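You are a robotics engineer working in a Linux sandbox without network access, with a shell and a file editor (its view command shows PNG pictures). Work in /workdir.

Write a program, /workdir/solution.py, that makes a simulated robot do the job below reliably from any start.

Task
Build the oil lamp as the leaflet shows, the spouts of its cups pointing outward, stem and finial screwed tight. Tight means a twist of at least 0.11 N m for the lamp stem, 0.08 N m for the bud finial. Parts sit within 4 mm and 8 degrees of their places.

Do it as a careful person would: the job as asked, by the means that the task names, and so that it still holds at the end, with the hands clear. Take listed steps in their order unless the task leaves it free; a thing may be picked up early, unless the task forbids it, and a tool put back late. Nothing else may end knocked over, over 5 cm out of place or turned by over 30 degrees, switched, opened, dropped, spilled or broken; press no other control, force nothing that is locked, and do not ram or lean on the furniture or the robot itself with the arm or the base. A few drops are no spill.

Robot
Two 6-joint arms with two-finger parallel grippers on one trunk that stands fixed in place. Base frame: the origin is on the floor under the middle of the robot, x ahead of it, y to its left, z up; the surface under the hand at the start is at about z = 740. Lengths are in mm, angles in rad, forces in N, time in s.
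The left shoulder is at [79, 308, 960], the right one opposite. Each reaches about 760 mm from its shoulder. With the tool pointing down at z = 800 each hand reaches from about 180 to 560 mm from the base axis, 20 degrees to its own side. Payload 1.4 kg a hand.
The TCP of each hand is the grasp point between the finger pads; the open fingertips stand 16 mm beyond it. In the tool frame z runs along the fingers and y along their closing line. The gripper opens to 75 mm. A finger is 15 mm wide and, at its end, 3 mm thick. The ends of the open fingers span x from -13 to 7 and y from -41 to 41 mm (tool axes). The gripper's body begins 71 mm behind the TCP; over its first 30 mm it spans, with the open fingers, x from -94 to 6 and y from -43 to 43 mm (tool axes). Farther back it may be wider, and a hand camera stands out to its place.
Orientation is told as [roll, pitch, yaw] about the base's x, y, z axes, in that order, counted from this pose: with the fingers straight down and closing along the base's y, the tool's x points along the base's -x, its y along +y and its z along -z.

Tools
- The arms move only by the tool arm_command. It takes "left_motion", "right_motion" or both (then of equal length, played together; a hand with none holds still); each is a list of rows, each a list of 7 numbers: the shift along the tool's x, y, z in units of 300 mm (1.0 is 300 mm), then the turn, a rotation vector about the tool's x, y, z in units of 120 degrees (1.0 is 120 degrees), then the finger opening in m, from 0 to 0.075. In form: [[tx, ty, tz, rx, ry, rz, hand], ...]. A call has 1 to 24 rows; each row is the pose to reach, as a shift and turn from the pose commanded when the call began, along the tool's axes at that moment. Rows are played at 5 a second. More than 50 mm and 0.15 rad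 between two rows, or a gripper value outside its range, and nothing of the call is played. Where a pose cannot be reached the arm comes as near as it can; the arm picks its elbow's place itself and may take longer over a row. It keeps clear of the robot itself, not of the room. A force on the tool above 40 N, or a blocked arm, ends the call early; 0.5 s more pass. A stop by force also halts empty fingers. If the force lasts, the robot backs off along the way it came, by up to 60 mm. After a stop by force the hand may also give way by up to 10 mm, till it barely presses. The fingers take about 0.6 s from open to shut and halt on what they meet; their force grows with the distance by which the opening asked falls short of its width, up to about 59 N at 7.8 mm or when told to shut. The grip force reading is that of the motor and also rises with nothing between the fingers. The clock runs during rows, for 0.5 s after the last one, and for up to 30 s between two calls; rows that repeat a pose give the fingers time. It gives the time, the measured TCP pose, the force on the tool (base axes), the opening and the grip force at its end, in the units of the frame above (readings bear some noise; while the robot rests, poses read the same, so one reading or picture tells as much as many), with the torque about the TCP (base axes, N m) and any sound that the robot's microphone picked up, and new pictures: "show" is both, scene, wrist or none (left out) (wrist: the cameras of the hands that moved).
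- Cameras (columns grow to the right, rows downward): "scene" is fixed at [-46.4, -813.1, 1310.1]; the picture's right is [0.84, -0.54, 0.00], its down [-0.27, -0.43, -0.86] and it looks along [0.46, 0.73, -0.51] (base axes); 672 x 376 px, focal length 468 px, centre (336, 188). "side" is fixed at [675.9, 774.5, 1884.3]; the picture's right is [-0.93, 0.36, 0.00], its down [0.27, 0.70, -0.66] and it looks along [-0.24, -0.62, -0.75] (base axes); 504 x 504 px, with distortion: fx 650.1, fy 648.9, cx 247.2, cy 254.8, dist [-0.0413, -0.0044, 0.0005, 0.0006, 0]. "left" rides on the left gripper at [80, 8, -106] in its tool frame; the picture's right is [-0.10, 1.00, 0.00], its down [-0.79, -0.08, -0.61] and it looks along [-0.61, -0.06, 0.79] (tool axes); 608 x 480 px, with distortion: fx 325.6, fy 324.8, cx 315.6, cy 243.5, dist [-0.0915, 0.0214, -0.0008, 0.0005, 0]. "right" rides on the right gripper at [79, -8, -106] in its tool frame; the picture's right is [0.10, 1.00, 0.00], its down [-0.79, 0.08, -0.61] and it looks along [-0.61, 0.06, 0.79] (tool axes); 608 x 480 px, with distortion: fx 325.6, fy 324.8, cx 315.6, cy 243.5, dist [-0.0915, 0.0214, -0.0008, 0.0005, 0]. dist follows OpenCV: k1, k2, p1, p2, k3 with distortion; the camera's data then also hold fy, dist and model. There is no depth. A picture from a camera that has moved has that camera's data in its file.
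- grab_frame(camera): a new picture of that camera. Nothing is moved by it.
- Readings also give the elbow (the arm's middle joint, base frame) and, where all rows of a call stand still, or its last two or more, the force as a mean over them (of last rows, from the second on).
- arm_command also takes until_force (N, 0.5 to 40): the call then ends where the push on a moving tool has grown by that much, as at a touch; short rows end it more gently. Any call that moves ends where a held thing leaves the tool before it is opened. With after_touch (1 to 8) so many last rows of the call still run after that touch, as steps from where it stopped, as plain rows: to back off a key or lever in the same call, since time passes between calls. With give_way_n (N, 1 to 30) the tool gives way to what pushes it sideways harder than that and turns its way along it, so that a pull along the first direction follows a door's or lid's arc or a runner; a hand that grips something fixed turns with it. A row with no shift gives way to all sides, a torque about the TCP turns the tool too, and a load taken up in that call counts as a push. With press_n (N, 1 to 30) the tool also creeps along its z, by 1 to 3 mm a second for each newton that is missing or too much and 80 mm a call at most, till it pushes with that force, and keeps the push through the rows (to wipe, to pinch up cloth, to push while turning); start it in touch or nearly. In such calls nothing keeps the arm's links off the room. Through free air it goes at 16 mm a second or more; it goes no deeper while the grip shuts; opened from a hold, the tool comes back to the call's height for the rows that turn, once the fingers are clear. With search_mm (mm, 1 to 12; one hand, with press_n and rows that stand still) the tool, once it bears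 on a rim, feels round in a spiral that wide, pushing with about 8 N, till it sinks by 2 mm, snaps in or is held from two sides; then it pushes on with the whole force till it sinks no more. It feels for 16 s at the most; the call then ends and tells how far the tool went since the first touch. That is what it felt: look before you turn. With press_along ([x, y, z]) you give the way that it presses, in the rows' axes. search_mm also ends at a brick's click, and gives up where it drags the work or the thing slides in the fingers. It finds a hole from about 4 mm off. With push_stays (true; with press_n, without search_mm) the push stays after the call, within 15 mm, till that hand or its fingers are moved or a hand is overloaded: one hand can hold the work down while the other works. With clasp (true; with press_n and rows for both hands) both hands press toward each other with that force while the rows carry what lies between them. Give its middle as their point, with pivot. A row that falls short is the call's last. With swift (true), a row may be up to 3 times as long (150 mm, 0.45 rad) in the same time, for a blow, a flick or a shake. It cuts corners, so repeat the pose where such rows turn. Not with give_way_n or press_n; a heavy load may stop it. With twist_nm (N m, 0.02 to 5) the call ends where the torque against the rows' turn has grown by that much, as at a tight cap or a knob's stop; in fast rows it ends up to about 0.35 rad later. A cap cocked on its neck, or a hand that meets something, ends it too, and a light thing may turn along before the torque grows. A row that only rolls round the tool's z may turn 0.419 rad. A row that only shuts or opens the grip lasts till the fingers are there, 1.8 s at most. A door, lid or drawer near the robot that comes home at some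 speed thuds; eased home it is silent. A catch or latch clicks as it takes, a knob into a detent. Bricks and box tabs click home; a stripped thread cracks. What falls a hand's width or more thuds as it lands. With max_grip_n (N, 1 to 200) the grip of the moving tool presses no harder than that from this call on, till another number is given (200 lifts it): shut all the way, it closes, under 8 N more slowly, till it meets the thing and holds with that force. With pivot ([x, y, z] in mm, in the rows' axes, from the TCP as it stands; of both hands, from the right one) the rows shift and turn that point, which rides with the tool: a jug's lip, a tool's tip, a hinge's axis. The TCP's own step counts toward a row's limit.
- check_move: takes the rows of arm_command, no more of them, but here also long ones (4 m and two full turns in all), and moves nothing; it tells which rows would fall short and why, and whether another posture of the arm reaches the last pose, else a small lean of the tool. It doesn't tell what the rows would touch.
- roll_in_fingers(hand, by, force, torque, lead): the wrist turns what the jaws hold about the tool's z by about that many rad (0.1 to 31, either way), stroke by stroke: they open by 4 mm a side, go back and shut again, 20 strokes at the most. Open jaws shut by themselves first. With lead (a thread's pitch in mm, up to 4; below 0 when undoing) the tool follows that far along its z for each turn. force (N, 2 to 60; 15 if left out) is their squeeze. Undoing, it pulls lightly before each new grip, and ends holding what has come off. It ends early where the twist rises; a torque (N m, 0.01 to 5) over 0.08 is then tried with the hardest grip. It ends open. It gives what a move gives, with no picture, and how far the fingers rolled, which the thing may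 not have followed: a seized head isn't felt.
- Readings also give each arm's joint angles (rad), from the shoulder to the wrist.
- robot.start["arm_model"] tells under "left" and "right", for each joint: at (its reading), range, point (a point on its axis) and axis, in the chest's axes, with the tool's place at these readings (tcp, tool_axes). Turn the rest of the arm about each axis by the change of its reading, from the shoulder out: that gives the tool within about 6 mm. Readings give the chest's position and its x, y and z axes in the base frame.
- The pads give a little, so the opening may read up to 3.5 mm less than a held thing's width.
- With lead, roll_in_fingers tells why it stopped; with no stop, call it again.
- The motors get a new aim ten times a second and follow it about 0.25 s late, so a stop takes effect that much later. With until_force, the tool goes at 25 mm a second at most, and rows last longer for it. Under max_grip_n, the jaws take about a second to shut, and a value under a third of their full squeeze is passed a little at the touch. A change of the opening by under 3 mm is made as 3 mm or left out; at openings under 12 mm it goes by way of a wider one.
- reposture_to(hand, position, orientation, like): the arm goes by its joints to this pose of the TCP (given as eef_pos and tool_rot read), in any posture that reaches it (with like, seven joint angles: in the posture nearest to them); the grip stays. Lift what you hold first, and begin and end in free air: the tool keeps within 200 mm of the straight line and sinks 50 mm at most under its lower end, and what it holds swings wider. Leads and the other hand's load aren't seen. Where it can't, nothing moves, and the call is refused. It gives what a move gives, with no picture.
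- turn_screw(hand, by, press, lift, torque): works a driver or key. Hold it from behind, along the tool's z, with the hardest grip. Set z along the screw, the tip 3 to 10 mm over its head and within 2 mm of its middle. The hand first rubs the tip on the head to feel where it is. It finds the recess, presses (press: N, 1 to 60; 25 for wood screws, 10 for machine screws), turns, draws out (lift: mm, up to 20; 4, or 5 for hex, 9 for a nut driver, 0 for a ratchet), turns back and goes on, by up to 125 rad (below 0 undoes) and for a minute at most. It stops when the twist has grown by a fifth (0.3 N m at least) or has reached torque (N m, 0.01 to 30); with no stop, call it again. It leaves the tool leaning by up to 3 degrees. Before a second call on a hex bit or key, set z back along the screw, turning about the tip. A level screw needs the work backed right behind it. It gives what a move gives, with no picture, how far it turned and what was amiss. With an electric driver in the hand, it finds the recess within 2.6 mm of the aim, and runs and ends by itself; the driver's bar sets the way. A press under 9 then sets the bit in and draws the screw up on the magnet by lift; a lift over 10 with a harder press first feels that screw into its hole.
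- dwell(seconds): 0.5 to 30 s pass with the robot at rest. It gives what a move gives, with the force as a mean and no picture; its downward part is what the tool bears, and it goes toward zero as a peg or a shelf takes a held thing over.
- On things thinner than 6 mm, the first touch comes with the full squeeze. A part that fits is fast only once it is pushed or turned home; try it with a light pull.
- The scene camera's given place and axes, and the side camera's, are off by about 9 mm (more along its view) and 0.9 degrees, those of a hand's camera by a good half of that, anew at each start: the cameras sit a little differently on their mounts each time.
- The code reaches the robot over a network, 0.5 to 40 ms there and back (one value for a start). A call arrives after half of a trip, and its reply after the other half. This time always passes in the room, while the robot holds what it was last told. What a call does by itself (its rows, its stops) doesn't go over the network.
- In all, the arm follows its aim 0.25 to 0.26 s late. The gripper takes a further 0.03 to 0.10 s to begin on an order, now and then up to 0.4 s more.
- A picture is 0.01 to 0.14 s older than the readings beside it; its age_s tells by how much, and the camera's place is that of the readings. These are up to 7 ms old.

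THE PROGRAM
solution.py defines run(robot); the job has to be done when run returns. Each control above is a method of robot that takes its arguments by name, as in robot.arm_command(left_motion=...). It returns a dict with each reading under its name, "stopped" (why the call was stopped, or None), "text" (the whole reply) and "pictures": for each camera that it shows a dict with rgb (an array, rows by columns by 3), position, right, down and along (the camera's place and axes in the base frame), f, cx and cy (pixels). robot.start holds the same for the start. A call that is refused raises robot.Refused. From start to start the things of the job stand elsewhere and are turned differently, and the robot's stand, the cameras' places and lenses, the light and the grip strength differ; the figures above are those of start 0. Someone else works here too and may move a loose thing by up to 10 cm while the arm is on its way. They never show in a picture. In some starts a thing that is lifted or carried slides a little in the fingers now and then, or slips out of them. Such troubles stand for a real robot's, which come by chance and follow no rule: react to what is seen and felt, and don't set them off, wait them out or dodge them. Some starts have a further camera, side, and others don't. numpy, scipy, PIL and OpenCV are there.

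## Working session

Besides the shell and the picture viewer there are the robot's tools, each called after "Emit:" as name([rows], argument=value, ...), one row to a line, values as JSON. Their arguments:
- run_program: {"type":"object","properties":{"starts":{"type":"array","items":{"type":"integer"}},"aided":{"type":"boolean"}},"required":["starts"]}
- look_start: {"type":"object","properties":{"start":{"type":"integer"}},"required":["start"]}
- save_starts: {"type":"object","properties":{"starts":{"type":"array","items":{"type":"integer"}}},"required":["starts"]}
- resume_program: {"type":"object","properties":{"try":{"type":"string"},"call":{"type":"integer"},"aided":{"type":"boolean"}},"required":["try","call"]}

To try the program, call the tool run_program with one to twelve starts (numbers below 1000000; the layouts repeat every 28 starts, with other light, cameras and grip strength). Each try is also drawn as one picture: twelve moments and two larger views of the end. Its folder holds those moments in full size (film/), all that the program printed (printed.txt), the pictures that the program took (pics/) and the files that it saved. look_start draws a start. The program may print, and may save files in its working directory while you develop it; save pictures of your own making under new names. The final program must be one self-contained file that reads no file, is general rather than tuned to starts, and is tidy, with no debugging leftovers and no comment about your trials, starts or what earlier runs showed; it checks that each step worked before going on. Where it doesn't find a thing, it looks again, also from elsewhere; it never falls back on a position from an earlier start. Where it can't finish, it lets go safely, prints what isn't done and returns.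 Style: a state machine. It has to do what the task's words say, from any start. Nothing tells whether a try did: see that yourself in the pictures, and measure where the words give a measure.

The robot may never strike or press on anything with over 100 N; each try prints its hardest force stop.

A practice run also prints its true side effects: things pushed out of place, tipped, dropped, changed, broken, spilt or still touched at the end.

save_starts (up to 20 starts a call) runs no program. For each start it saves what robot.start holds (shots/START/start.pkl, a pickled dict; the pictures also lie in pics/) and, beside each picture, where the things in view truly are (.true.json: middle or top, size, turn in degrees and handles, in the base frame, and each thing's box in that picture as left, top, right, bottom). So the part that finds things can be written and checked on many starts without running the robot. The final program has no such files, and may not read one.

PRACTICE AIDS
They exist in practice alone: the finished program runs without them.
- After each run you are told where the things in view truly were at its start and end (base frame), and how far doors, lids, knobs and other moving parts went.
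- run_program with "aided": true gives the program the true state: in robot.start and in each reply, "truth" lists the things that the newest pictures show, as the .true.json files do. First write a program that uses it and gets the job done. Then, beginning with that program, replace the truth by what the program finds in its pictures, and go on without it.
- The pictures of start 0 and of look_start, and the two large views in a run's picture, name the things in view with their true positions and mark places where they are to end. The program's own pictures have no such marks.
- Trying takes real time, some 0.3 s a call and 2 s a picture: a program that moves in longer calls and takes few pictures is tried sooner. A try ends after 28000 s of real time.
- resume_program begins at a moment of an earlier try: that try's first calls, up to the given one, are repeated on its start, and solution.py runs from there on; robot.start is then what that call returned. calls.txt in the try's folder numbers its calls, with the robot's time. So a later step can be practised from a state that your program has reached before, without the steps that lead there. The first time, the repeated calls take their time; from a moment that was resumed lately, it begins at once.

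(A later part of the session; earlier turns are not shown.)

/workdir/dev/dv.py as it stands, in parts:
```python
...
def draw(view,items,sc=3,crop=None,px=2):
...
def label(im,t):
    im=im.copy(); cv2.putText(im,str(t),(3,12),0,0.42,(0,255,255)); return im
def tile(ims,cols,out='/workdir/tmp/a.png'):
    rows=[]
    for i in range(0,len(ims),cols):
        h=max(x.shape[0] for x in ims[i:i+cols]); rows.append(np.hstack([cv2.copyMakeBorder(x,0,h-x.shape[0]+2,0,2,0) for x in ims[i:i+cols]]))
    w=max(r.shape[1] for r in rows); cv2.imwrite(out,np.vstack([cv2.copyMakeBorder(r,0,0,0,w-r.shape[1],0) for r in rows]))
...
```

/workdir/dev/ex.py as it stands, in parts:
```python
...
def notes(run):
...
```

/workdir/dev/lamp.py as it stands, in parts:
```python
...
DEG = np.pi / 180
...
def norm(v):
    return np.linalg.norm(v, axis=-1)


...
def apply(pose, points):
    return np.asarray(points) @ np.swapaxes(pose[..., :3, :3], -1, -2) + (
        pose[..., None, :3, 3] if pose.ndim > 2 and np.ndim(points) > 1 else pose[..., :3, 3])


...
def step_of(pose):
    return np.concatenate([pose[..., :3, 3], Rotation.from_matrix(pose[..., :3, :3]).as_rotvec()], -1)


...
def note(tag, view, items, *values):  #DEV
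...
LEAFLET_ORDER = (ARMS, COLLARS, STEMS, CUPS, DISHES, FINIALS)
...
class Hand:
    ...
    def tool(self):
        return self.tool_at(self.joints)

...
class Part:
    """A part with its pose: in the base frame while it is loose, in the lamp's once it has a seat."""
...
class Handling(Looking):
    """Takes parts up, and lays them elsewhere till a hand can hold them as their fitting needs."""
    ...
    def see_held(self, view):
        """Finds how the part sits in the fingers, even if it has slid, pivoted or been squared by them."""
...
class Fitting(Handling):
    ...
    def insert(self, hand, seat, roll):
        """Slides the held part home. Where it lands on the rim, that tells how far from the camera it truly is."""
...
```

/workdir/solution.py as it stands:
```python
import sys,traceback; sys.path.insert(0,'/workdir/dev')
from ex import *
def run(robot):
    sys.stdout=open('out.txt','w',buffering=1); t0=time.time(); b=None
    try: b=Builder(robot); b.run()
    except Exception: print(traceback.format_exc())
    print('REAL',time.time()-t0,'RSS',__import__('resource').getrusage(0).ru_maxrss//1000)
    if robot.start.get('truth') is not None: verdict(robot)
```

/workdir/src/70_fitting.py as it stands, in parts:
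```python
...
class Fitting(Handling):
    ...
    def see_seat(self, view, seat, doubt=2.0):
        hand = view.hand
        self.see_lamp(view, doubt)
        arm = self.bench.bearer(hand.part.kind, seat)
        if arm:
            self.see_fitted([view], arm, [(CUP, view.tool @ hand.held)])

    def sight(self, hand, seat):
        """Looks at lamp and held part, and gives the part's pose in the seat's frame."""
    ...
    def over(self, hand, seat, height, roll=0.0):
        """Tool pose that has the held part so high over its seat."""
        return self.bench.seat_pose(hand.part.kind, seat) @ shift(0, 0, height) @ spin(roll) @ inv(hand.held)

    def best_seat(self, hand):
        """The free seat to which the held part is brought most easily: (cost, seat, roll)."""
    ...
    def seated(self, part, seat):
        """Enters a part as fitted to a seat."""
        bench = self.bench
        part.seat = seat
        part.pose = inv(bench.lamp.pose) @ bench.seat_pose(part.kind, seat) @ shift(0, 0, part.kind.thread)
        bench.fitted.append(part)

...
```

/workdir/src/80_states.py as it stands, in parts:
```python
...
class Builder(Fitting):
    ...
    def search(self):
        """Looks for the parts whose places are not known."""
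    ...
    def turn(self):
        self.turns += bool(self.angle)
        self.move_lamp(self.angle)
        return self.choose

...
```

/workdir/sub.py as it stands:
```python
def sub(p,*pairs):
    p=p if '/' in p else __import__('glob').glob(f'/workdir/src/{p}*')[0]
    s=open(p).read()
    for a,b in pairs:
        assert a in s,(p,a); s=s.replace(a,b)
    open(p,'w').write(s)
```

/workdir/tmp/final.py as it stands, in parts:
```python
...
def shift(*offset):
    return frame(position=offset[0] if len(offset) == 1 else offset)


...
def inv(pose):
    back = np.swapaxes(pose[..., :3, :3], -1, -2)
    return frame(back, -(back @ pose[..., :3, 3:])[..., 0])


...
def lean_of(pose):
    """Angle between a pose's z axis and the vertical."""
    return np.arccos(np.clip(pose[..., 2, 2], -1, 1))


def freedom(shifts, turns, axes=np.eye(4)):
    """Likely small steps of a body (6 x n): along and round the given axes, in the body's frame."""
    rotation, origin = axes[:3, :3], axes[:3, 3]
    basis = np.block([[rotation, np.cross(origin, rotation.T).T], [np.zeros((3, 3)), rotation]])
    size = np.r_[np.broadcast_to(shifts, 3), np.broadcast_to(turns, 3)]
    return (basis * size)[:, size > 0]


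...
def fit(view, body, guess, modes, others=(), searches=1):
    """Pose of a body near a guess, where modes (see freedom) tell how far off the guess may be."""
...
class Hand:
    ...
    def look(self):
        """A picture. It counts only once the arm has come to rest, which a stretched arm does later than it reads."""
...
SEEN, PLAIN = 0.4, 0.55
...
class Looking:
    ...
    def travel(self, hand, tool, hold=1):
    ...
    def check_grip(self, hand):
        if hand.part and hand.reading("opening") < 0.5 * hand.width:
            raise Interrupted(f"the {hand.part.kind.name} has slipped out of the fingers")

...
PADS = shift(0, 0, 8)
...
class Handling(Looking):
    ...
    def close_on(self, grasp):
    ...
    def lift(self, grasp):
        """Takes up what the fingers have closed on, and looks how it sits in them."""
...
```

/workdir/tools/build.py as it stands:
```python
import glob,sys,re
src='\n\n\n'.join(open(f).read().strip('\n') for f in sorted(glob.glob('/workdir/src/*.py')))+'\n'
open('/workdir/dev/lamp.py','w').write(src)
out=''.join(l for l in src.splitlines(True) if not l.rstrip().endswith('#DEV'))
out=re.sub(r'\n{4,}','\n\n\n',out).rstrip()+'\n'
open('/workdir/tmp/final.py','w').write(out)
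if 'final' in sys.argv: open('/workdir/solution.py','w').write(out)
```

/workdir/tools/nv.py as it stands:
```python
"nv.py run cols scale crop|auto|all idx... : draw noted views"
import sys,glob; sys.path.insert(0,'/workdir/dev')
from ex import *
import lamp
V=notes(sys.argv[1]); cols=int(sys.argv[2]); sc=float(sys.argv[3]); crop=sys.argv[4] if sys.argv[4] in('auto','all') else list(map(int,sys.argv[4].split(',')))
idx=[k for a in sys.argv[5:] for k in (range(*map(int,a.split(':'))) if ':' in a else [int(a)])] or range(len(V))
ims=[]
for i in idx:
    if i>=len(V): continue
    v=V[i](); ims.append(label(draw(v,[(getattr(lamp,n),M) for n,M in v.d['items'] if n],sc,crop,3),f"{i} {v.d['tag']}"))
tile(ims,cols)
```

```bash
cd /workdir; awk '/^11[3-9]s|^12[0-9]s/' runs/058_start357/out.txt | grep -v " tap " | cut -c1-190 | sed -n '1,60p'
```

```text
113s lamp#407 0.52 1359 [-0.66 -0.22 -0.14][ 0.05 0.03 -0.04]
113s fitted#408 cup 4 0.60 83 [ 0.01 -0.05 -0.27][-0.15 1.04 0.17]
113s spout [  0.    -6.81  -7.18 -15.95]
113s fitted#409 cup 2 0.63 164 [-0.03 -0.19 0.54][0.01 0.14 0.2 ]
113s spout [  0.   -45.15 -36.87 -36.97]
113s fitted#410 cup 3 0.62 128 [-0.45 0.15 0.3 ][-0.18 0.18 0.4 ]
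113s spout [  0.   -36.88 -45.38 -40.26]
113s fitted#411 cup 1 0.62 118 [ 0.37 -0.2  0.42][ 0.17 0.79 -0.56]
113s spout [  0.   -32.37 -25.46 -31.84]
113s fitted#412 cup 0 0.26 83 [-0.15 0.26 -0.58][-0.33 -0.68 -0.26]
113s fitted#413 cup 0 0.29 82 [-0.6  0.46 -0.74][-0.85 -2.37 -2.75]
113s spout [ 0.    1.62 -5.27 -2.34]
113s fitted#414 dish 0 0.51 95 [ 0.14 0.39 -1.03][0.39 1.03 0.06]
113s STATE mount
113s seat finial left 0 0.15 -165.00 15.78
113s STATE lay_down
115s set down finial left [555.2  234.76 749.  ] 0.00 1.27 73
115s STATE recover
117s lamp#415 0.51 1382 [ 0.45 -0.48 -0.3 ][ 0.18 -0.06 -0.19]
117s again [-0.24 5.6 10.13][-1.87 0.88 1.05]
117s     moving [ 0.73 0.28 -0.53][-0.08 -0.06 -0.1 ]
119s lamp#416 0.52 1356 [-0.38 -0.12 0.12][-0.11 0.07 0.09]
119s fitted#417 cup 4 0.62 82 [ 0.05 -0.37 -0.65][0.05 1.29 0.21]
119s spout [  0.    -8.13  -6.03 -19.51]
119s fitted#418 cup 2 0.62 170 [ 0.04 -0.27 0.53][-0.01 0.08 0.36]
119s spout [  0.   -46.03 -41.6  -42.73]
119s fitted#419 cup 3 0.62 128 [0.27 0.21 0.15][-0.44 0.09 0.34]
119s spout [  0.   -32.97 -40.   -33.9 ]
119s fitted#420 cup 1 0.64 110 [0.35 0.05 0.14][ 0.01 0.47 -0.27]
119s spout [  0.   -32.9  -26.67 -28.05]
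119s fitted#421 cup 0 0.35 82 [-0.17 0.25 -0.75][-0.02 0.39 -0.22]
119s fitted#422 cup 0 0.39 81 [-0.36 0.49 -1.17][-0.14 2.01 -0.29]
119s spout [ 0.   -2.33 -1.99 -4.82]
119s fitted#423 dish 0 0.52 88 [ 0.14 0.34 -0.85][0.28 0.95 0.09]
119s STATE lay_down
121s set down finial left [554.15 334.75 749.  ] 0.00 1.29 73
121s held#424 0.24 0.27 102 [-0.29 0.15 -0.11][-0.01 0.22 -0.05]
121s down [ 7.83 -2.32 22.4 ][-0.97 -0.79 -0.36] [-10.4, -1.1, 19.1]
121s examine#425 finial 0.05 [-7.63 -6.17 0.78][-0.31 0.31 -0.65]
121s retilt#426 finial 0.05 0.08 [552.78 344.98 792.13] 8.59 41.62
122s anew#427 finial 0.67 [549.37 343.58 771.92] 0.17
122s STATE choose
122s STATE plan
122s plan finial [549.37 343.58 771.92] left True 0.00 0.24 0.00 0.24 0
122s STATE pick
122s again [11.49 6.41 20.14][-1.97 1.89 1.02]
122s examine#428 finial 0.68 [1.15 1.  2.09][-0.32 0.66 0.16]
122s refind#429 finial 0.66 119 [ 0.1  0.04 -1.33][0.25 0.16 0.06]
122s at grasp [3.65 5.16 3.95][-1.44 0.6  0.78] [-2.8, -1.2, 1.4]
122s grip 21.00
123s held#430 0.61 0.62 121 [-3.26 -0.08 0.97][ 0.31 -1.07 0.11]
123s STATE mount
123s seat finial left 0 0.10 135.00 7.02
123s     moving [ 0.9 -0.  0.1][ 0.02 -0.15 -0.1 ]
123s held#431 0.58 0.59 115 [0.07 0.04 0.08][-0.53 0.18 -0.08]
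123s lamp#432 0.61 1022 [ 1.51 -0.41 1.51][ 0.1 -0.34 -0.04]
123s sight#433 0.60 0.57 [ 6.44 2.59 13.16][ -1.04 -2.71 134.79] [-0.2, -0.9, 0.8]
123s   miss [-6.36 -1.99] 0.00 4.59
123s sight#434 0.62 0.60 [-2.49 2.  11.1 ][ 0.77 -0.95 134.58] [-2.6, 1.6, -1.9]
123s   miss [ 2.44 -2.25] 0.00 2.50
```

```bash
cd /workdir; python tools/nv.py 058_start357 2 1 0,0,608,400 308 309 310 424
```

```text
(no output)
```

View /workdir/tmp/a.png

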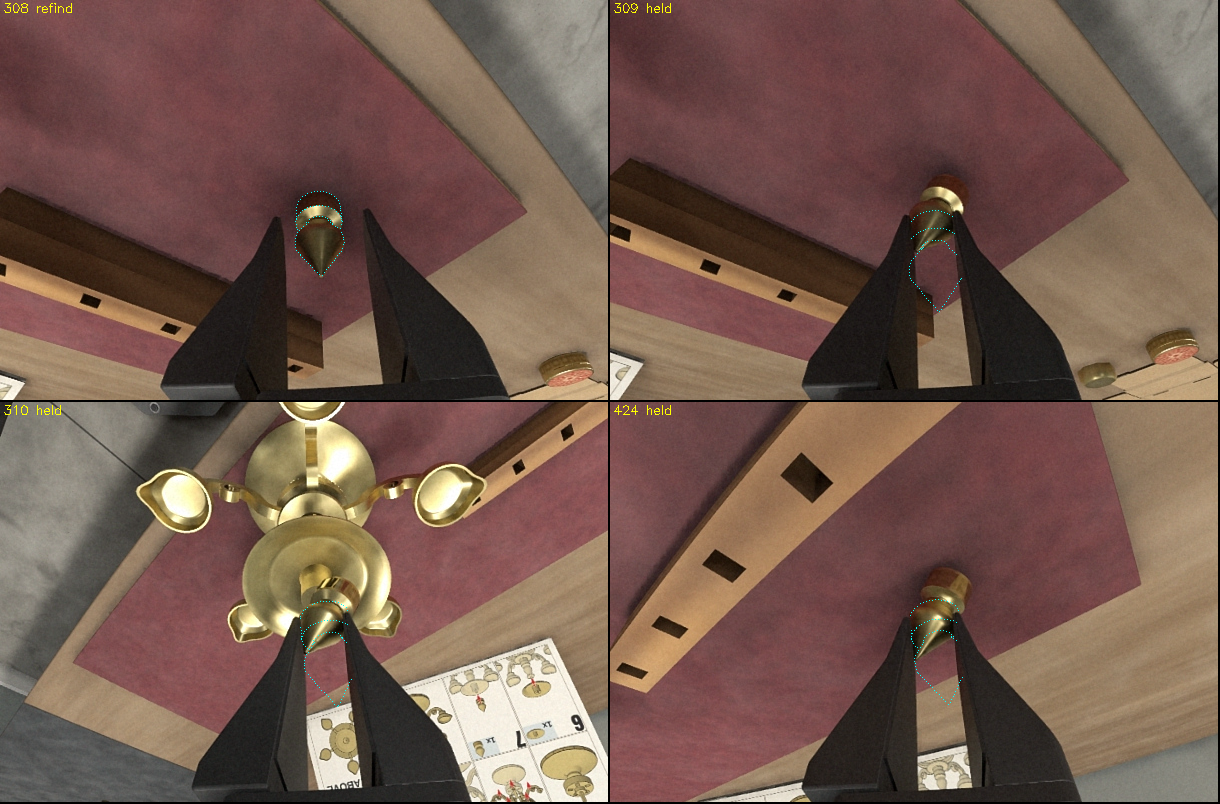

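```bash
cd /workdir; cat > tmp/heldstat.py <<'E'
import glob,re,collections,numpy as np
S=collections.defaultdict(list); low=[]
for f in sorted(glob.glob('runs/05[0-8]_start*/out.txt')+glob.glob('runs/04[5-9]_start*/out.txt')):
    kind=None
    for l in open(f):
        m=re.search(r' (plan|clear) (\w+)',l)
        if m: kind=m[2]
        m=re.search(r'held#(\d+) ([\d.]+) ([\d.]+) (\d+)',l)
        if m:
            S[kind].append(float(m[2]))
            if float(m[2])<0.36: low.append((f.split('/')[1],kind,m[1],m[2],m[4]))
for k,v in S.items(): print(k,len(v),np.percentile(v,[0,1,5,25,50]))
for l in low: print(*l)
E
python tmp/heldstat.py; cat tools/nv.py; grep -n -A22 "def see_held" src/60_handling.py | cut -c1-170
```

```text
stem 357 [0.17   0.2356 0.41   0.46   0.52  ]
arm 768 [0.29 0.36 0.39 0.46 0.5 ]
collar 153 [0.44  0.45  0.476 0.53  0.57 ]
cup 915 [0.29  0.33  0.387 0.47  0.53 ]
dish 138 [0.3    0.3322 0.4085 0.49   0.54  ]
finial 250 [0.17   0.2849 0.4245 0.54   0.58  ]
046_start123 finial 432 0.30 75
047_start142 cup 274 0.32 246
047_start162 cup 57 0.32 244
047_start162 arm 85 0.34 137
047_start162 arm 101 0.34 144
047_start162 cup 246 0.33 244
047_start162 cup 247 0.29 246
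047_start164 stem 143 0.21 189
047_start164 stem 144 0.23 189
047_start164 stem 181 0.24 208
047_start164 stem 223 0.18 195
047_start164 stem 229 0.17 195
048_start171 cup 265 0.35 236
048_start175 cup 310 0.31 242
048_start183 dish 293 0.30 258
048_start191 cup 228 0.35 250
048_start191 cup 300 0.32 236
049_start222 cup 181 0.35 242
050_start225 cup 215 0.31 241
050_start225 cup 216 0.33 241
050_start227 cup 192 0.33 251
050_start234 arm 112 0.34 125
050_start239 dish 282 0.31 243
055_start253 cup 181 0.35 240
055_start253 cup 182 0.33 240
055_start260 cup 223 0.35 190
055_start260 cup 254 0.30 267
055_start271 cup 269 0.34 224
055_start271 cup 289 0.34 241
056_start282 arm 92 0.34 225
056_start282 arm 94 0.29 129
057_start312 cup 270 0.33 252
057_start312 cup 271 0.33 250
057_start327 arm 104 0.34 85
058_start349 cup 182 0.33 266
058_start349 cup 263 0.29 281
058_start357 cup 257 0.34 226
058_start357 finial 309 0.17 95
058_start357 finial 310 0.28 102
058_start357 finial 362 0.29 102
058_start357 finial 424 0.24 102
"nv.py run cols scale crop|auto|all idx... : draw noted views"
import sys,glob; sys.path.insert(0,'/workdir/dev')
from ex import *
import lamp
V=notes(sys.argv[1]); cols=int(sys.argv[2]); sc=float(sys.argv[3]); crop=sys.argv[4] if sys.argv[4] in('auto','all') else list(map(int,sys.argv[4].split(',')))
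idx=[k for a in sys.argv[5:] for k in (range(*map(int,a.split(':'))) if ':' in a else [int(a)])] or range(len(V))
ims=[]
for i in idx:
    if i>=len(V): continue
    v=V[i](); ims.append(label(draw(v,[(getattr(lamp,n),M) for n,M in v.d['items'] if n],sc,crop,3),f"{i} {v.d['tag']}"))
tile(ims,cols)
106:    def see_held(self, view):
107-        """Finds how the part sits in the fingers, even if it has slid, pivoted or been squared by them."""
108-        hand = view.hand
109-        part, shape = hand.part, hand.part.kind.shape
110-        part.pose, pad = view.tool @ hand.held, inv(hand.held) @ PADS
111-        others, axis = self.neighbours(part), hand.held[:3, 2]
112-        found = fit(view, shape, part.pose, freedom([1.5, 0.7, 1.5], [0.02, 0.04, 0.03], pad), others, 2)
113-        squarings = np.outer([0.5, 1] * bool(abs(axis[1]) > 0.15), np.arcsin(axis[1]) * unit(np.cross(Y, axis)))
114-        fits = [fit(view, shape, view.tool @ held, freedom([4, 1, 4], [0.04, 0.2, 0.06], inv(held) @ PADS), others, 3)
115-                for held in turn(np.r_[np.outer([0, -0.25, 0.25], Y), squarings], 9 * Z) @ hand.held]
116-        merits = [each.score * min(each.count / max(found.count, 1), 1) ** 0.3 for each in fits]
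117-        wide = fits[np.argmax(merits)]  #DEV
118-        found = fits[np.argmax(merits)] if max(merits) > found.score + 0.04 else found
119-        note("held", view, [(shape, found.pose)], found.score, wide.score, found.count, step_of(inv(part.pose @ pad) @ found.pose @ pad))  #DEV
120-        hand.held, hand.match = inv(view.tool) @ found.pose, found.score
121-
122-    def let_go(self, hand):
123-        """Opens the fingers and draws them back, as far as the arm can."""
124-        hand.part = None
125-        hand.grip(max(hand.asked, hand.reading("opening") + PLAY + 2))
126-        hand.sync()
127-        way = hand.tool @ shift(np.outer(np.arange(0, 43, 6), -Z))
128-        hand.line(way[np.cumprod(hand.joints_for(way[1:])[1] > 0).sum()], 10, hold=2)
```

```bash
cd /workdir; python - <<'E'
from sub import sub
sub('60',("""        fits = [fit(view, shape, view.tool @ held, freedom([4, 1, 4], [0.04, 0.2, 0.06], inv(held) @ PADS), others, 3)
                for held in turn(np.r_[np.outer([0, -0.25, 0.25], Y), squarings], 9 * Z) @ hand.held]
        merits = [each.score * min(each.count / max(found.count, 1), 1) ** 0.3 for each in fits]
        wide = fits[np.argmax(merits)]  #DEV
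        found = fits[np.argmax(merits)] if max(merits) > found.score + 0.04 else found
""","""        pivots = turn(np.r_[np.outer([0, -0.25, 0.25], Y), squarings], 9 * Z)
        for slips, sideways, margin in ((pivots, 0.04, 0.04), (SLIDES, 0.12, 0.1)):
            fits = [fit(view, shape, view.tool @ held, freedom([4, 1, 4], [sideways, 0.2, 0.06], inv(held) @ PADS),
                        others, 3) for held in slips @ hand.held]
            merits = [each.score * min(each.count / max(found.count, 1), 1) ** 0.3 for each in fits]
            wide = fits[np.argmax(merits)]  #DEV
            found = fits[np.argmax(merits)] if max(merits) > found.score + margin else found
            if found.score > SEEN - 0.05:
                break
"""),
("""PADS = shift(0, 0, 8)
""","""PADS = shift(0, 0, 8)
SLIDES = np.array([turn(tilt, 12 * Z) @ shift(0, 0, far) for far in (0, 8, 16, 24)
                   for tilt in (0 * X, 0.35 * X, -0.35 * X, 0.55 * Y, -0.55 * Y)])
"""))
E
python tools/build.py; grep -n -A22 "^def notes" dev/ex.py | cut -c1-240; sed -n 12,13p src/15_dev.py
```

```text
100:def notes(run):
101-    import glob
102-    f=open((glob.glob(f'/workdir/runs/{run}*')+glob.glob(f'/workdir/mock/{run}'))[0]+'/notes.pkl','rb'); out=[]
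103-    def mk(d):
104-        v=PView({**d['pic'],'rgb':cv2.imdecode(d['pic']['jpg'],1)},d['pose']); v.tool=d['tool']; v.joints=d['joints']; v.opening=d['opening']; v.last_row=345; v.blockers=[(finger_shape(v.opening),v.tool)]; v.d=d; return v
105-    while True:
106-        try: d=pickle.load(f)
107-        except EOFError: return out
108-        out.append(lambda d=d: mk(d))
109-def bench27(robot,cls):
110-    now=robot.start; robot.start=pickle.load(open('/workdir/shots/27/start.pkl','rb')); w=cls(robot); robot.start=now
111-    for h in w.hands: h.reply=now; h.aim=h.joints; h.asked=h.reading('opening') if h.reading('gripper_force')<8 else 0
112-    w.hands[0].errors,p,_,_=pickle.load(open('/workdir/tmp/cal27.pkl','rb')); w.away={w.hands[1]}; w.hands=w.hands[:1]
113-    b=w.bench; b.lamp=Part(BASES,base_pose(p)); b.board=shift(p[0]-10,p[1],749)@spin(p[2]); w.site=Site(p,p)
114-    b.fitted=[Part(ARMS,shift(19.5,0,HUB_TOP)@turn(2*DEG*Y))]
115-    b.loose=[Part(ARMS,b.board@M) for M in RACK_SEATS[1:]]
116-    def put(k,x,y,az=0,lean=0): b.loose.append(Part(k,k.resting(spin(az*DEG)@turn(Y*lean*DEG),np.array([x-5,y-2,749.]))))
117-    put(COLLARS,239,289); put(STEMS,237,44,129.7,92.7); put(FINIALS,418,-39,30,90); put(DISHES,434,-201)
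118-    for x,y,a in((328,-64,114),(386,-342,20),(240,-226,-63),(501,88,64),(246,-39,-84)): put(CUPS,x,y,a)
119-    b.clutter=np.array([[560+h*.45,y,740+h] for y in range(-250,250,10) for h in range(0,300,10)],float)
120-    return w
121-class FakeRobot:
122-    def __init__(s,start): s.start=start
        pic = dict(jpg=cv2.imencode(".jpg", view.rgb, [cv2.IMWRITE_JPEG_QUALITY, 97, cv2.IMWRITE_JPEG_SAMPLING_FACTOR, cv2.IMWRITE_JPEG_SAMPLING_FACTOR_444])[1], f=view.focal[0], fy=view.focal[1], cx=view.middle[0] + .5, cy=view.middle[1] + .5, dist=view.dist, right=view.given[:3, 0], down=view.given[:3, 1], along=view.given[:3, 2], position=view.given[:3, 3])  #DEV
        with open("notes.pkl", "ab") as f: pickle.dump(dict(tag=tag, pic=pic, pose=view.pose, tool=view.tool, joints=view.joints, opening=view.opening, items=[(names.get(id(s)), M) for s, M in items]), f)  #DEV
```

```bash
cd /workdir; cat > tmp/theld.py <<'E'
import sys,subprocess,types; sys.path.insert(0,'/workdir/dev')
from ex import *
import lamp
lamp.note=lambda *a:None
KIND={k.shape:k for k in LEAFLET_ORDER}
lines=[l.split() for l in subprocess.getoutput('python tmp/heldstat.py').splitlines() if l[0]=='0']
ims=[]
for run,kind,i,sc,n in lines:
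    try: v=notes(run)[int(i)]()
    except Exception as e: print(run,'no notes'); continue
    name,M=v.d['items'][0]; k=KIND[getattr(lamp,name)]
    h=types.SimpleNamespace(part=Part(k,M),held=inv(v.tool)@M); v.hand=h
    w=types.SimpleNamespace(neighbours=lambda p:[])
    t=time.time(); before=h.held; Handling.see_held(w,v)
    d=step_of(h.held@inv(before)); mv=apply(h.held,k.shape.centre)-apply(before,k.shape.centre)
    print(run,kind,i,sc,'->',round(h.match,2),mv.round(1),(d[3:]/DEG).round(0),round(time.time()-t,1))
    if norm(mv)>4: ims.append(label(draw(v,[(k.shape,v.tool@h.held)],1,[150,80,480,340],3),f"{run} {i}"))
tile(ims,4)
E
python tmp/theld.py
```

```text
046_start123 finial 432 0.30 -> 0.56 [ 1.1 -0.3  1. ] [-22.  -5.  -7.] 0.6
047_start142 cup 274 0.32 -> 0.32 [-0.7  0.5  1.2] [-1. -0. -0.] 0.9
047_start162 cup 57 0.32 -> 0.31 [ 0.1 -0.  -0.1] [ 0.  0. -0.] 0.9
047_start162 arm 85 0.34 -> 0.33 [-0.2  0.1  0.2] [0. 0. 0.] 0.8
047_start162 arm 101 0.34 -> 0.34 [-0.  -0.   0.1] [0. 0. 0.] 0.8
047_start162 cup 246 0.33 -> 0.34 [-0.5 -0.2  0.7] [ 0. -0.  0.] 0.9
047_start162 cup 247 0.29 -> 0.29 [ 0.2 -0.2 -0.3] [0. 0. 0.] 0.9
047_start164 stem 143 0.21 -> 0.47 [ 1.4 -0.5 21.3] [ 0.  2. -0.] 1.0
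047_start164 stem 144 0.23 -> 0.45 [ 1.8 -0.4 20.8] [-0.  3.  0.] 0.9
047_start164 stem 181 0.24 -> 0.45 [-7.4  0.1 22.9] [ 2. 11. -1.] 1.2
047_start164 stem 223 0.18 -> 0.51 [-6.4 -1.  21.3] [-1. -3. -1.] 1.1
047_start164 stem 229 0.17 -> 0.43 [-2.3  0.2 25.6] [ 0. 15. -1.] 1.1
048_start171 cup 265 0.35 -> 0.34 [-0.  0.  0.] [-0. -0. -0.] 0.8
048_start175 cup 310 0.31 -> 0.32 [-0.1  0.   0.2] [ 0.  0. -0.] 0.9
048_start183 dish 293 0.30 -> 0.3 [ 0.  0. -0.] [0. 0. 0.] 1.2
048_start191 cup 228 0.35 -> 0.35 [-0. -0. -0.] [0. 0. 0.] 0.2
048_start191 cup 300 0.32 -> 0.32 [ 0.1  0.  -0.1] [-0.  0. -0.] 0.8
049_start222 cup 181 0.35 -> 0.35 [-0.  0.  0.] [-0. -0. -0.] 0.2
050_start225 cup 215 0.31 -> 0.32 [-0.3 -0.   0.6] [-0. -0.  0.] 0.8
050_start225 cup 216 0.33 -> 0.33 [-0.1  0.1  0.1] [-0. -0. -0.] 0.9
050_start227 cup 192 0.33 -> 0.33 [-0.  0.  0.] [-0. -0. -0.] 0.8
050_start234 arm 112 0.34 -> 0.36 [-0.5  0.1  0.7] [-0. -0. -0.] 0.1
050_start239 dish 282 0.31 -> 0.31 [-0.1 -0.1  0.1] [ 0.  0. -0.] 1.1
055_start253 cup 181 0.35 -> 0.34 [-0.2  0.2  0.6] [-1.  0.  0.] 0.8
055_start253 cup 182 0.33 -> 0.33 [-0.2  0.1  0.3] [-0. -0.  0.] 0.8
055_start260 cup 223 0.35 -> 0.27 [-0.5 -0.4  0.8] [ 0. -0. -0.] 0.8
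055_start260 cup 254 0.30 -> 0.3 [-0.3  0.   0.4] [-0. -0. -0.] 0.9
055_start271 cup 269 0.34 -> 0.34 [-0.  0. -0.] [-0. -0. -0.] 0.7
055_start271 cup 289 0.34 -> 0.34 [-0.   0.   0.1] [ 0. -0. -0.] 0.7
056_start282 arm 92 0.34 -> 0.48 [-0.7  4.2  7.3] [-3. -7. -1.] 0.9
056_start282 arm 94 0.29 -> 0.38 [14.4  0.6 -7.3] [-1. 13. -3.] 0.2
057_start312 cup 270 0.33 -> 0.32 [-0.1 -0.   0.1] [ 0. -0.  0.] 0.9
057_start312 cup 271 0.33 -> 0.34 [-0.2 -0.   0.3] [ 0. -0. -0.] 0.8
057_start327 arm 104 0.34 -> 0.31 [-0.2  0.1  0.2] [-0. -0.  0.] 0.7
058_start349 cup 182 0.33 -> 0.33 [ 0.  -0.  -0.1] [0. 0. 0.] 1.0
058_start349 cup 263 0.29 -> 0.29 [-0.1  0.   0.2] [ 0. -0. -0.] 1.2
058_start357 cup 257 0.34 -> 0.35 [ 0.  -0.1 -0. ] [1. 0. 0.] 1.0
058_start357 finial 309 0.17 -> 0.58 [ 5.4 -0.  25.7] [-21.  -5.   3.] 0.5
058_start357 finial 310 0.28 -> 0.26 [-0.1  0.  -0. ] [ 0.  0. -0.] 0.5
058_start357 finial 362 0.29 -> 0.31 [-0.3 -0.1  0.3] [ 0.  1. -0.] 0.5
058_start357 finial 424 0.24 -> 0.24 [-0. -0. -0.] [ 0. -0. -0.] 0.5
```

```bash
cd /workdir; python - <<'E'
from sub import sub
sub('60',("for far in (0, 8, 16, 24)","for far in range(0, 29, 7)"))
E
python tools/build.py; python tmp/theld.py | grep -E "stem|finial|282"
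```

```text
046_start123 finial 432 0.30 -> 0.57 [ 1.1 -0.2  0.8] [-22.  -5.  -6.] 0.6
047_start164 stem 143 0.21 -> 0.46 [ 1.  -0.5 21.8] [0. 2. 0.] 1.1
047_start164 stem 144 0.23 -> 0.45 [ 1.9 -0.5 20.8] [-0.  3.  0.] 1.0
047_start164 stem 181 0.24 -> 0.46 [-7.3  0.  22.8] [ 2. 11. -0.] 1.3
047_start164 stem 223 0.18 -> 0.51 [-6.3 -1.  21.2] [-1. -3. -1.] 1.2
047_start164 stem 229 0.17 -> 0.43 [-2.6  0.1 25.2] [-0. 15.  3.] 1.2
050_start239 dish 282 0.31 -> 0.31 [-0.1 -0.1  0.1] [-0. -0. -0.] 1.3
056_start282 arm 92 0.34 -> 0.34 [ 0.4 -0.1 -0.7] [-0.  0.  0.] 1.2
056_start282 arm 94 0.29 -> 0.47 [13.7  0.7 -6.4] [-1.  9. -3.] 0.2
058_start357 finial 309 0.17 -> 0.59 [ 5.6 -0.1 25.5] [-21.  -5.   2.] 0.7
058_start357 finial 310 0.28 -> 0.29 [-0.7  0.   0.6] [ 0.  2. -0.] 0.7
058_start357 finial 362 0.29 -> 0.3 [-0.3 -0.1  0.2] [ 0.  1. -0.] 0.7
058_start357 finial 424 0.24 -> 0.36 [ 3.7 -0.4 23.7] [-22.   0.   4.] 0.7
```

View /workdir/tmp/a.png

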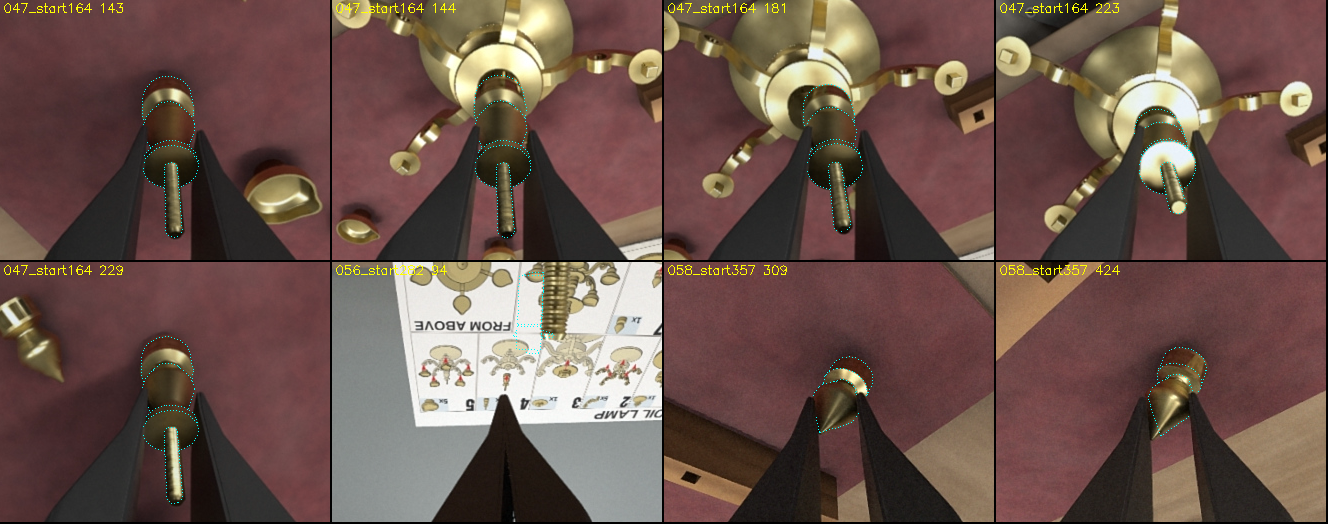

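```bash
cd /workdir; grep -n -E "#(8[4-9]|9[0-9]|10[0-9]) |STATE|fallen|plan|set down|: " runs/056_start282/out.txt | awk -F: '$1>0' | grep -A45 -m1 "#84 " | cut -c1-200; python tools/nv.py 056_start282 3 0.7 0,0,608,480 89:95
```

```text
250:38s sight#84 0.49 0.42 [ 2.6 -1.51 25.01][-0.74 -1.96 0.02] [0.3, -0.4, -1.7]
259:39s sight#85 0.49 0.42 [ 1.54 -1.54 24.44][-0.64 -1.71 -0.17] [0.2, -0.4, -0.4]
261:39s sight#86 0.45 0.45 [ 8.22 -1.5  8.58][-0.9 -2.47 0.71] [0.7, 0.3, 2.3]
262:39s held#87 0.67 0.67 171 [ 6.29 3.01 -1.19][-1.31 17.92 2.32]
264:39s held#88 0.75 0.75 147 [ 2.15 3.1 -0.55][-1.72 0.44 0.06]
265:39s sight#89 0.48 0.29 [ 1.02 0.89 27.04][ 0.28 -0.21 1.15] [0.9, -1.8, -0.7]
277:40s held#90 0.48 0.48 83 [-1.03 2.89 -1.92][-2.34 2.87 1.25]
278:40s sight#91 0.47 0.31 [-0.06 0.91 32.08][2.  2.25 1.37] [1.5, -1.8, -0.6]
290:40s held#92 0.34 0.40 225 [ 1.65 -0.85 0.04][ 0.08 6.53 -1.13]
291:40s sight#93 0.45 0.28 [ 1.22 -6.76 38.58][ 0.33 7.31 -0.51] [1.1, -1.5, -0.8]
302:41s held#94 0.29 0.29 129 [8.69 1.53 0.64][ -2.14 -15.4  1.5 ]
303:41s sight#95 0.46 0.16 [ 9.88 -5.35 34.5 ][ 1.89 -9.87 3.21] [1.2, -1.4, -1.0]
313:41s sight#96 0.47 0.43 [-2.3 -1.1 21.73][ 6.73 -3.87 -1.07] [0.3, -0.6, -0.8]
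319:mount: the arm has slipped out of the fingers
320:41s STATE recover
321:the arm has fallen
323:42s lamp#97 0.60 770 [ 1.85 2.3 -1.03][ 0.16 -0.07 -0.51]
325:43s lamp#98 0.58 790 [ 0.28 -0.33 0.25][ 0.03 -0.13 0.24]
326:43s fitted#99 arm 0 0.11 149 [ 0.  0.09 -0.01][ 0.01 -0.57 0.15]
327:43s fitted#100 arm 2 0.16 162 [-0.14 -0.49 0.05][ 0.05 -0.28 -2.93]
328:43s fitted#101 arm 4 0.14 156 [ 0.15 -0.37 -0.02][-0.07 0.23 -0.51]
329:43s fitted#102 arm 3 0.58 217 [ 0.11 -0.13 -0.41][ 0.47 1.1 -0.47]
330:43s fitted#103 arm 1 0.62 216 [ 0.43 0.01 -0.47][-0.41 1.08 -0.08]
331:43s STATE choose
332:43s STATE search
333:44s rack#104 0.00 [0. 0. 0.][0. 0. 0.]
334:44s rack#105 0.00 [0. 0. 0.][0. 0. 0.]
335:44s rack#106 0.00 [0. 0. 0.][0. 0. 0.]
336:44s part#107 arm 0.71 [537.56  33.   765.9 ] 9.70 -47.50 1057.25
337:44s explored#108 left 560.98 1070.68 0 [0, 0, 0, 0, 0, 0]
338:44s STATE choose
339:44s STATE plan
340:44s plan arm [537.56  33.   765.9 ] left True 0.00 0.60 0.00 0.41 0
341:44s STATE pick
342:44s examine#109 arm 0.58 [-0.33 0.57 -1.96][-0.3  0.37 0.52]
347:45s STATE mount
582:mount: the arm does not go into its seat
583:52s STATE recover
592:54s STATE mount
616:56s STATE choose
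617:56s STATE plan
618:56s plan arm [453.02 168.55 778.12] left True 0.00 1.19 0.00 0.40 0
619:56s STATE pick
626:56s STATE mount
692:60s STATE choose
693:60s STATE plan
```

View /workdir/tmp/a.png

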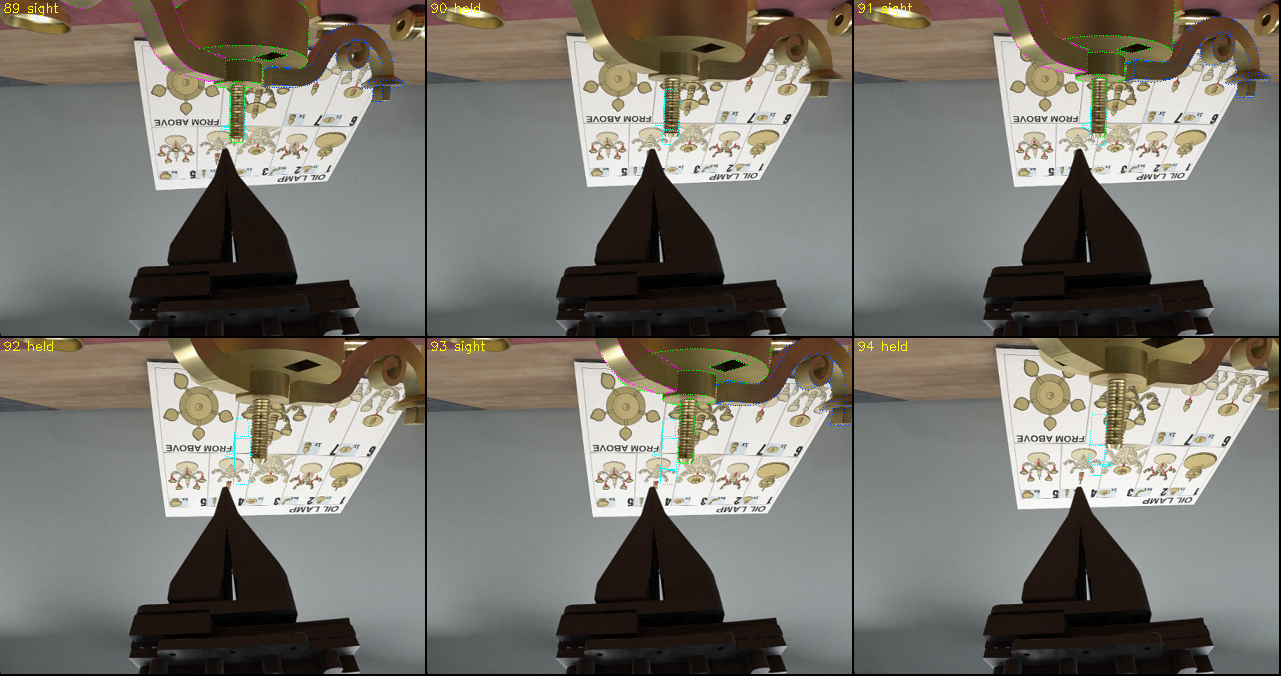

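```bash
cd /workdir; grep -n "check_grip\|self.mount\b" src/*.py | cut -c1-150; grep -n -A12 "def insert" src/70_fitting.py | cut -c1-150;  grep -n -A18 "def mount" src/80_states.py | cut -c1-150
```

```text
src/40_hand.py:181:        view.pose = view.tool @ self.mount()
src/55_looking.py:83:        self.check_grip(hand)
src/55_looking.py:93:    def check_grip(self, hand):
src/60_handling.py:105:        self.check_grip(hand)
src/60_handling.py:245:        self.check_grip(hand)
src/70_fitting.py:105:            self.check_grip(hand)
src/80_states.py:205:        return self.mount if self.direct else self.lay_down
src/80_states.py:245:            return self.mount if self.direct else self.lay_down
126:    def insert(self, hand, seat, roll):
127-        """Slides the held part home. Where it lands on the rim, that tells how far from the camera it truly is."""
128-        kind, drift, hover = hand.part.kind, np.zeros(3), 9
129-        self.travel(hand, self.over(hand, seat, kind.depth + 24, roll), hold=2)
130-        view = hand.look()
131-        self.see_held(view)
132-        self.see_seat(view, seat, 5)
133-        for aim in AIMS:
134-            hand.line(self.over(hand, seat, kind.depth + hover, roll), 5)
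135-            drop = self.line_up(hand, seat, aim - drift)
136-            if drop is None:
137-                hand.line(shift(0, 0, 18) @ hand.tool, 4, touching=True)
138-                hover += 4
212:    def mount(self):
213-        """Puts the held part in its seat."""
214-        hand = self.holder
215-        part = hand.part
216-        cost, seat, roll = self.best_seat(hand)
217-        note("seat", None, [], part.kind.name, hand.name, seat, cost, roll / DEG, lean_of(self.over(hand, seat, 0, roll) @ DOWN) / DEG)  #DEV
218-        self.refits += 1
219-        if not np.isfinite(cost) or self.refits > 2:
220-            return self.lay_down
221-        self.insert(hand, seat, roll)
222-        self.seated(part, seat)
223-        self.leave(hand, part)
224-        return self.choose
225-
226-    def tighten(self):
227-        self.screw(self.slack_screw())
228-        return self.choose
229-
230-    def inspect(self):
```

```bash
cd /workdir; python - <<'E'
from sub import sub
sub('70',("""        view, kind = hand.look(), hand.part.kind
        self.see_seat(view, seat)
""","""        self.check_grip(hand)
        view, kind = hand.look(), hand.part.kind
        self.see_seat(view, seat)
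"""),
("""            self.check_grip(hand)
            local = self.sight(hand, seat)
            short""","""            local = self.sight(hand, seat)
            short"""),
("""    def insert(self, hand, seat, roll):
        \"\"\"Slides the held part home. Where it lands on the rim, that tells how far from the camera it truly is.\"\"\"
        kind, drift, hover = hand.part.kind, np.zeros(3), 9
        self.travel(hand, self.over(hand, seat, kind.depth + 24, roll), hold=2)
        view = hand.look()
        self.see_held(view)
        self.see_seat(view, seat, 5)
""","""    def present(self, hand, seat, roll):
        \"\"\"Brings the held part over its seat, and looks at both.\"\"\"
        self.travel(hand, self.over(hand, seat, hand.part.kind.depth + 24, roll), hold=2)
        view = hand.look()
        self.see_held(view)
        self.see_seat(view, seat, 5)

    def insert(self, hand, seat, roll):
        \"\"\"Slides the held part home. Where it lands on the rim, that tells how far from the camera it truly is.\"\"\"
        kind, drift, hover = hand.part.kind, np.zeros(3), 9
"""))
sub('80',("""    def mount(self):
        \"\"\"Puts the held part in its seat.\"\"\"
        hand = self.holder
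        part = hand.part
        cost, seat, roll = self.best_seat(hand)
        note("seat", None, [], part.kind.name, hand.name, seat, cost, roll / DEG, lean_of(self.over(hand, seat, 0, roll) @ DOWN) / DEG)  #DEV
        self.refits += 1
        if not np.isfinite(cost) or self.refits > 2:
            return self.lay_down
        self.insert(hand, seat, roll)
        self.seated(part, seat)
""","""    def carry(self):
        \"\"\"Brings the held part to a seat, unless it needs a new grip first.\"\"\"
        hand = self.holder
        cost, self.seat, self.roll = self.best_seat(hand)
        note("seat", None, [], hand.part.kind.name, hand.name, self.seat, cost, self.roll / DEG, lean_of(self.over(hand, self.seat, 0, self.roll) @ DOWN) / DEG, "slide", norm((inv(PADS) @ hand.held @ self.grasp.pose @ PADS)[:3, 3]))  #DEV
        self.refits += 1
        if not np.isfinite(cost) or self.refits > 2 or self.has_slid(hand):
            return self.lay_down
        self.present(hand, self.seat, self.roll)
        return self.lay_down if self.has_slid(hand) else self.mount

    def mount(self):
        \"\"\"Puts the held part in its seat.\"\"\"
        hand = self.holder
        part = hand.part
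        self.insert(hand, self.seat, self.roll)
        self.seated(part, self.seat)
"""),
("""        return self.mount if self.direct else self.lay_down

    def lay_down""","""        return self.carry if self.direct else self.lay_down

    def lay_down"""),
("            return self.mount if self.direct else self.lay_down","            return self.carry if self.direct else self.lay_down"),
("self.grasp = self.fitting = self.angle = self.lost_at = None","self.grasp = self.fitting = self.angle = self.seat = self.roll = self.lost_at = None"),
("""    def lamp_turns(self):
""","""    def has_slid(self, hand):
        \"\"\"Whether the held part has slid so far from its hold that a new grip is worth the while.\"\"\"
        return self.attempts < 4 and norm((inv(PADS) @ hand.held @ self.grasp.pose @ PADS)[:3, 3]) > 16

    def lamp_turns(self):
"""))
E
grep -n -A26 "def pick(self)" src/80_states.py | cut -c1-140; grep -n "self.grasp\b" src/80_states.py | cut -c1-140
```

```text
186:    def pick(self):
187-        """Looks at the part from close by, and takes it if it lies as planned."""
188-        grasp = self.grasp
189-        self.lost_at, planned = grasp.part.middle, self.tool_for(grasp)
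190-        self.vain_looks.append((self.tool_for(grasp, 30) @ grasp.hand.mount())[:3, 3])
191-        part = self.examine(self.approach(grasp), grasp.part)
192-        if part.kind.round or part.kind is CUPS and not self.direct and self.attempts > 4:
193-            grasp = grasp._replace(pose=spin(heading((inv(part.pose) @ grasp.part.pose)[:3, 0])) @ grasp.pose)
194-        tools = np.array([planned, part.pose @ grasp.pose])
195-        self.lost_at, change = None, step_of(inv(tools[0]) @ tools[1])
196-        grounded = np.array([self.bench.grounding(grasp.part), self.bench.grounding(part)]) @ tools
197-        before, now = effort(grasp.hand, grounded, grasp.opening, self.bench.obstacles(part))
198-        moved = norm(change[:3]) > 16 or norm(change[3:]) > 12 * DEG
199-        if part.kind is not grasp.part.kind or moved or now > before + 2.5 and self.attempts < 6:
200-            note("replan", None, [], change, before, now)  #DEV
201-            self.vain_looks.pop()
202-            self.attempts += 0.5
203-            return self.choose
204-        grasp = grasp._replace(part=part)
205-        self.close_on(grasp)
206-        self.lift(grasp)
207-        self.vain_looks.pop()
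208-        self.refits = 0
209-        return self.carry if self.direct else self.lay_down
210-
211-    def lay_down(self):
212-        self.direct = False
17:        self.grasp = self.fitting = self.angle = self.seat = self.roll = self.lost_at = None
50:        return self.attempts < 4 and norm((inv(PADS) @ hand.held @ self.grasp.pose @ PADS)[:3, 3]) > 16
141:                    self.grasp, self.direct = min(grasps, key=lambda grasp: grasp.cost), False
142:                    note("clear", None, [], part.kind.name, part.middle, now.min(), later.min(), self.grasp.cost)  #DEV
143:                    if np.isfinite(self.grasp.cost):
156:        self.grasp, self.direct, self.angle = self.best_grasp(parts, picks + fitting), True, 0
157:        cost, best_fitting = self.grasp.cost, fitting
169:                cost, self.grasp, self.direct, self.angle = detour.cost, detour, False, 0
173:                    cost, self.grasp, self.direct, self.angle = skew.cost, skew, False, 0
174:        note("plan", None, [], kind.name, self.grasp.part.middle, self.grasp.hand.name, self.direct, self.angle / DEG, cost, picks.min()
188:        grasp = self.grasp
220:        note("seat", None, [], hand.part.kind.name, hand.name, self.seat, cost, self.roll / DEG, lean_of(self.over(hand, self.seat, 0, s
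```

```bash
cd /workdir; python - <<'E'
from sub import sub
sub('80',("        grasp = grasp._replace(part=part)\n        self.close_on(grasp)\n        self.lift(grasp)\n","        self.grasp = grasp._replace(part=part)\n        self.close_on(self.grasp)\n        self.lift(self.grasp)\n"))
E
python tools/build.py; python tools/lint.py | grep -v undefined
for r in 036 037 038 039 040 041 042 043 044 045 046 047 048 049 050 051 052 053 054 055 056 057 058; do for d in runs/${r}_start*; do [ -f $d/out.txt ] && { grep -q "lamp is built" $d/out.txt || echo "$d: $(grep -E 'Not done|Error' $d/out.txt | tail -1 | cut -c1-100) | $(grep -E 'not found' $d/out.txt | tail -1)"; }; done; done; cat runs/0{3[6-9],4?,5?}_start*/out.txt | grep -B4 "has fallen" | grep -E "^[a-z_]+: |fallen" | sed 's/stopped in row [0-9]* ([a-z]* hand)//' | cut -c1-45 | paste - - | sort | uniq -c | sort -rn | head -30
```

```text
runs/036_start29: Not done: 2 x arm not fitted; 1 x collar not fitted; 1 x stem not fitted; 5 x cup not fitted; 1 x di | 
runs/036_start47: Not done: 1 x arm not fitted; 1 x collar not fitted; 1 x stem not fitted; 5 x cup not fitted; 1 x di | not found: arm
runs/037_start43: Not done: 1 x dish not fitted; 1 x finial not fitted | 
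runs/037_start54: Not done: 2 x cup not fitted; 1 x dish not fitted; 1 x finial not fitted | 
runs/037_start75: Not done: 1 x stem not fitted; 5 x cup not fitted; 1 x dish not fitted; 1 x finial not fitted | not found: stem
runs/038_start43:  | 
runs/039_start75:  | 
runs/040_start75:  | 
runs/041_start75:  | 
runs/042_start103: Not done: 1 x arm not fitted; 1 x collar not fitted; 1 x stem not fitted; 5 x cup not fitted; 1 x di | 
runs/042_start82: Not done: 1 x finial not fitted | 
runs/043_start106: Not done: 1 x dish not fitted; 1 x finial not fitted | 
runs/043_start93: Not done: 5 x arm not fitted; 1 x collar not fitted; 1 x stem not fitted; 5 x cup not fitted; 1 x di | 
runs/043_start94: Not done: 1 x finial not fitted | 
runs/046_start114:  | 
runs/046_start118:  | 
runs/046_start134:  | 
runs/047_start142: Not done: 2 x cup not fitted; 1 x dish not fitted; 1 x finial not fitted | 
runs/047_start143:  | 
runs/047_start158: Not done: 1 x finial not fitted | not found: finial
runs/047_start163: Not done: 1 x arm not fitted; 1 x collar not fitted; 1 x stem not fitted; 5 x cup not fitted; 1 x di | 
runs/048_start168: Not done: 4 x arm not fitted; 1 x collar not fitted; 1 x stem not fitted; 5 x cup not fitted; 1 x di | 
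runs/048_start187: Not done: 1 x stem not fitted; 5 x cup not fitted; 1 x dish not fitted; 1 x finial not fitted | 
runs/049_start215: Not done: 1 x arm not fitted; 1 x collar not fitted; 1 x stem not fitted; 5 x cup not fitted; 1 x di | 
runs/049_start222: Not done: 2 x cup not fitted; 1 x dish not fitted; 1 x finial not fitted | 
runs/051_start250:  | 
runs/052_start250:  | 
runs/053_start225:  | 
runs/053_start230:  | 
runs/053_start250:  | 
runs/054_start250:  | 
runs/056_start299: Not done: 1 x arm not fitted; 1 x collar not fitted; 1 x stem not fitted; 5 x cup not fitted; 1 x di | 
     10 pick: : the held thing left the tool; the com	the cup has fallen
     10 mount: : the held thing left the tool; the co	the arm has fallen
      7 pick: : the held thing left the tool; the com	the arm has fallen
      4 mount: : the held thing left the tool; the co	the dish has fallen
      3 pick: : the held thing left the tool; the com	the finial has fallen
      3 mount: : the held thing left the tool; the co	the cup has fallen
      2 pick: : the held thing left the tool; the com	the collar has fallen
      2 mount: the arm has slipped out of the fingers	the arm has fallen
      1 pick: : the held thing left the tool; the com	the stem has fallen
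      1 mount: : the held thing left the tool; the co	the finial has fallen
      1 lay_down: : the held thing left the tool; the	the stem has fallen
      1 lay_down: : the held thing left the tool; the	the finial has fallen
      1 lay_down: : the held thing left the tool; the	the arm has fallen
```

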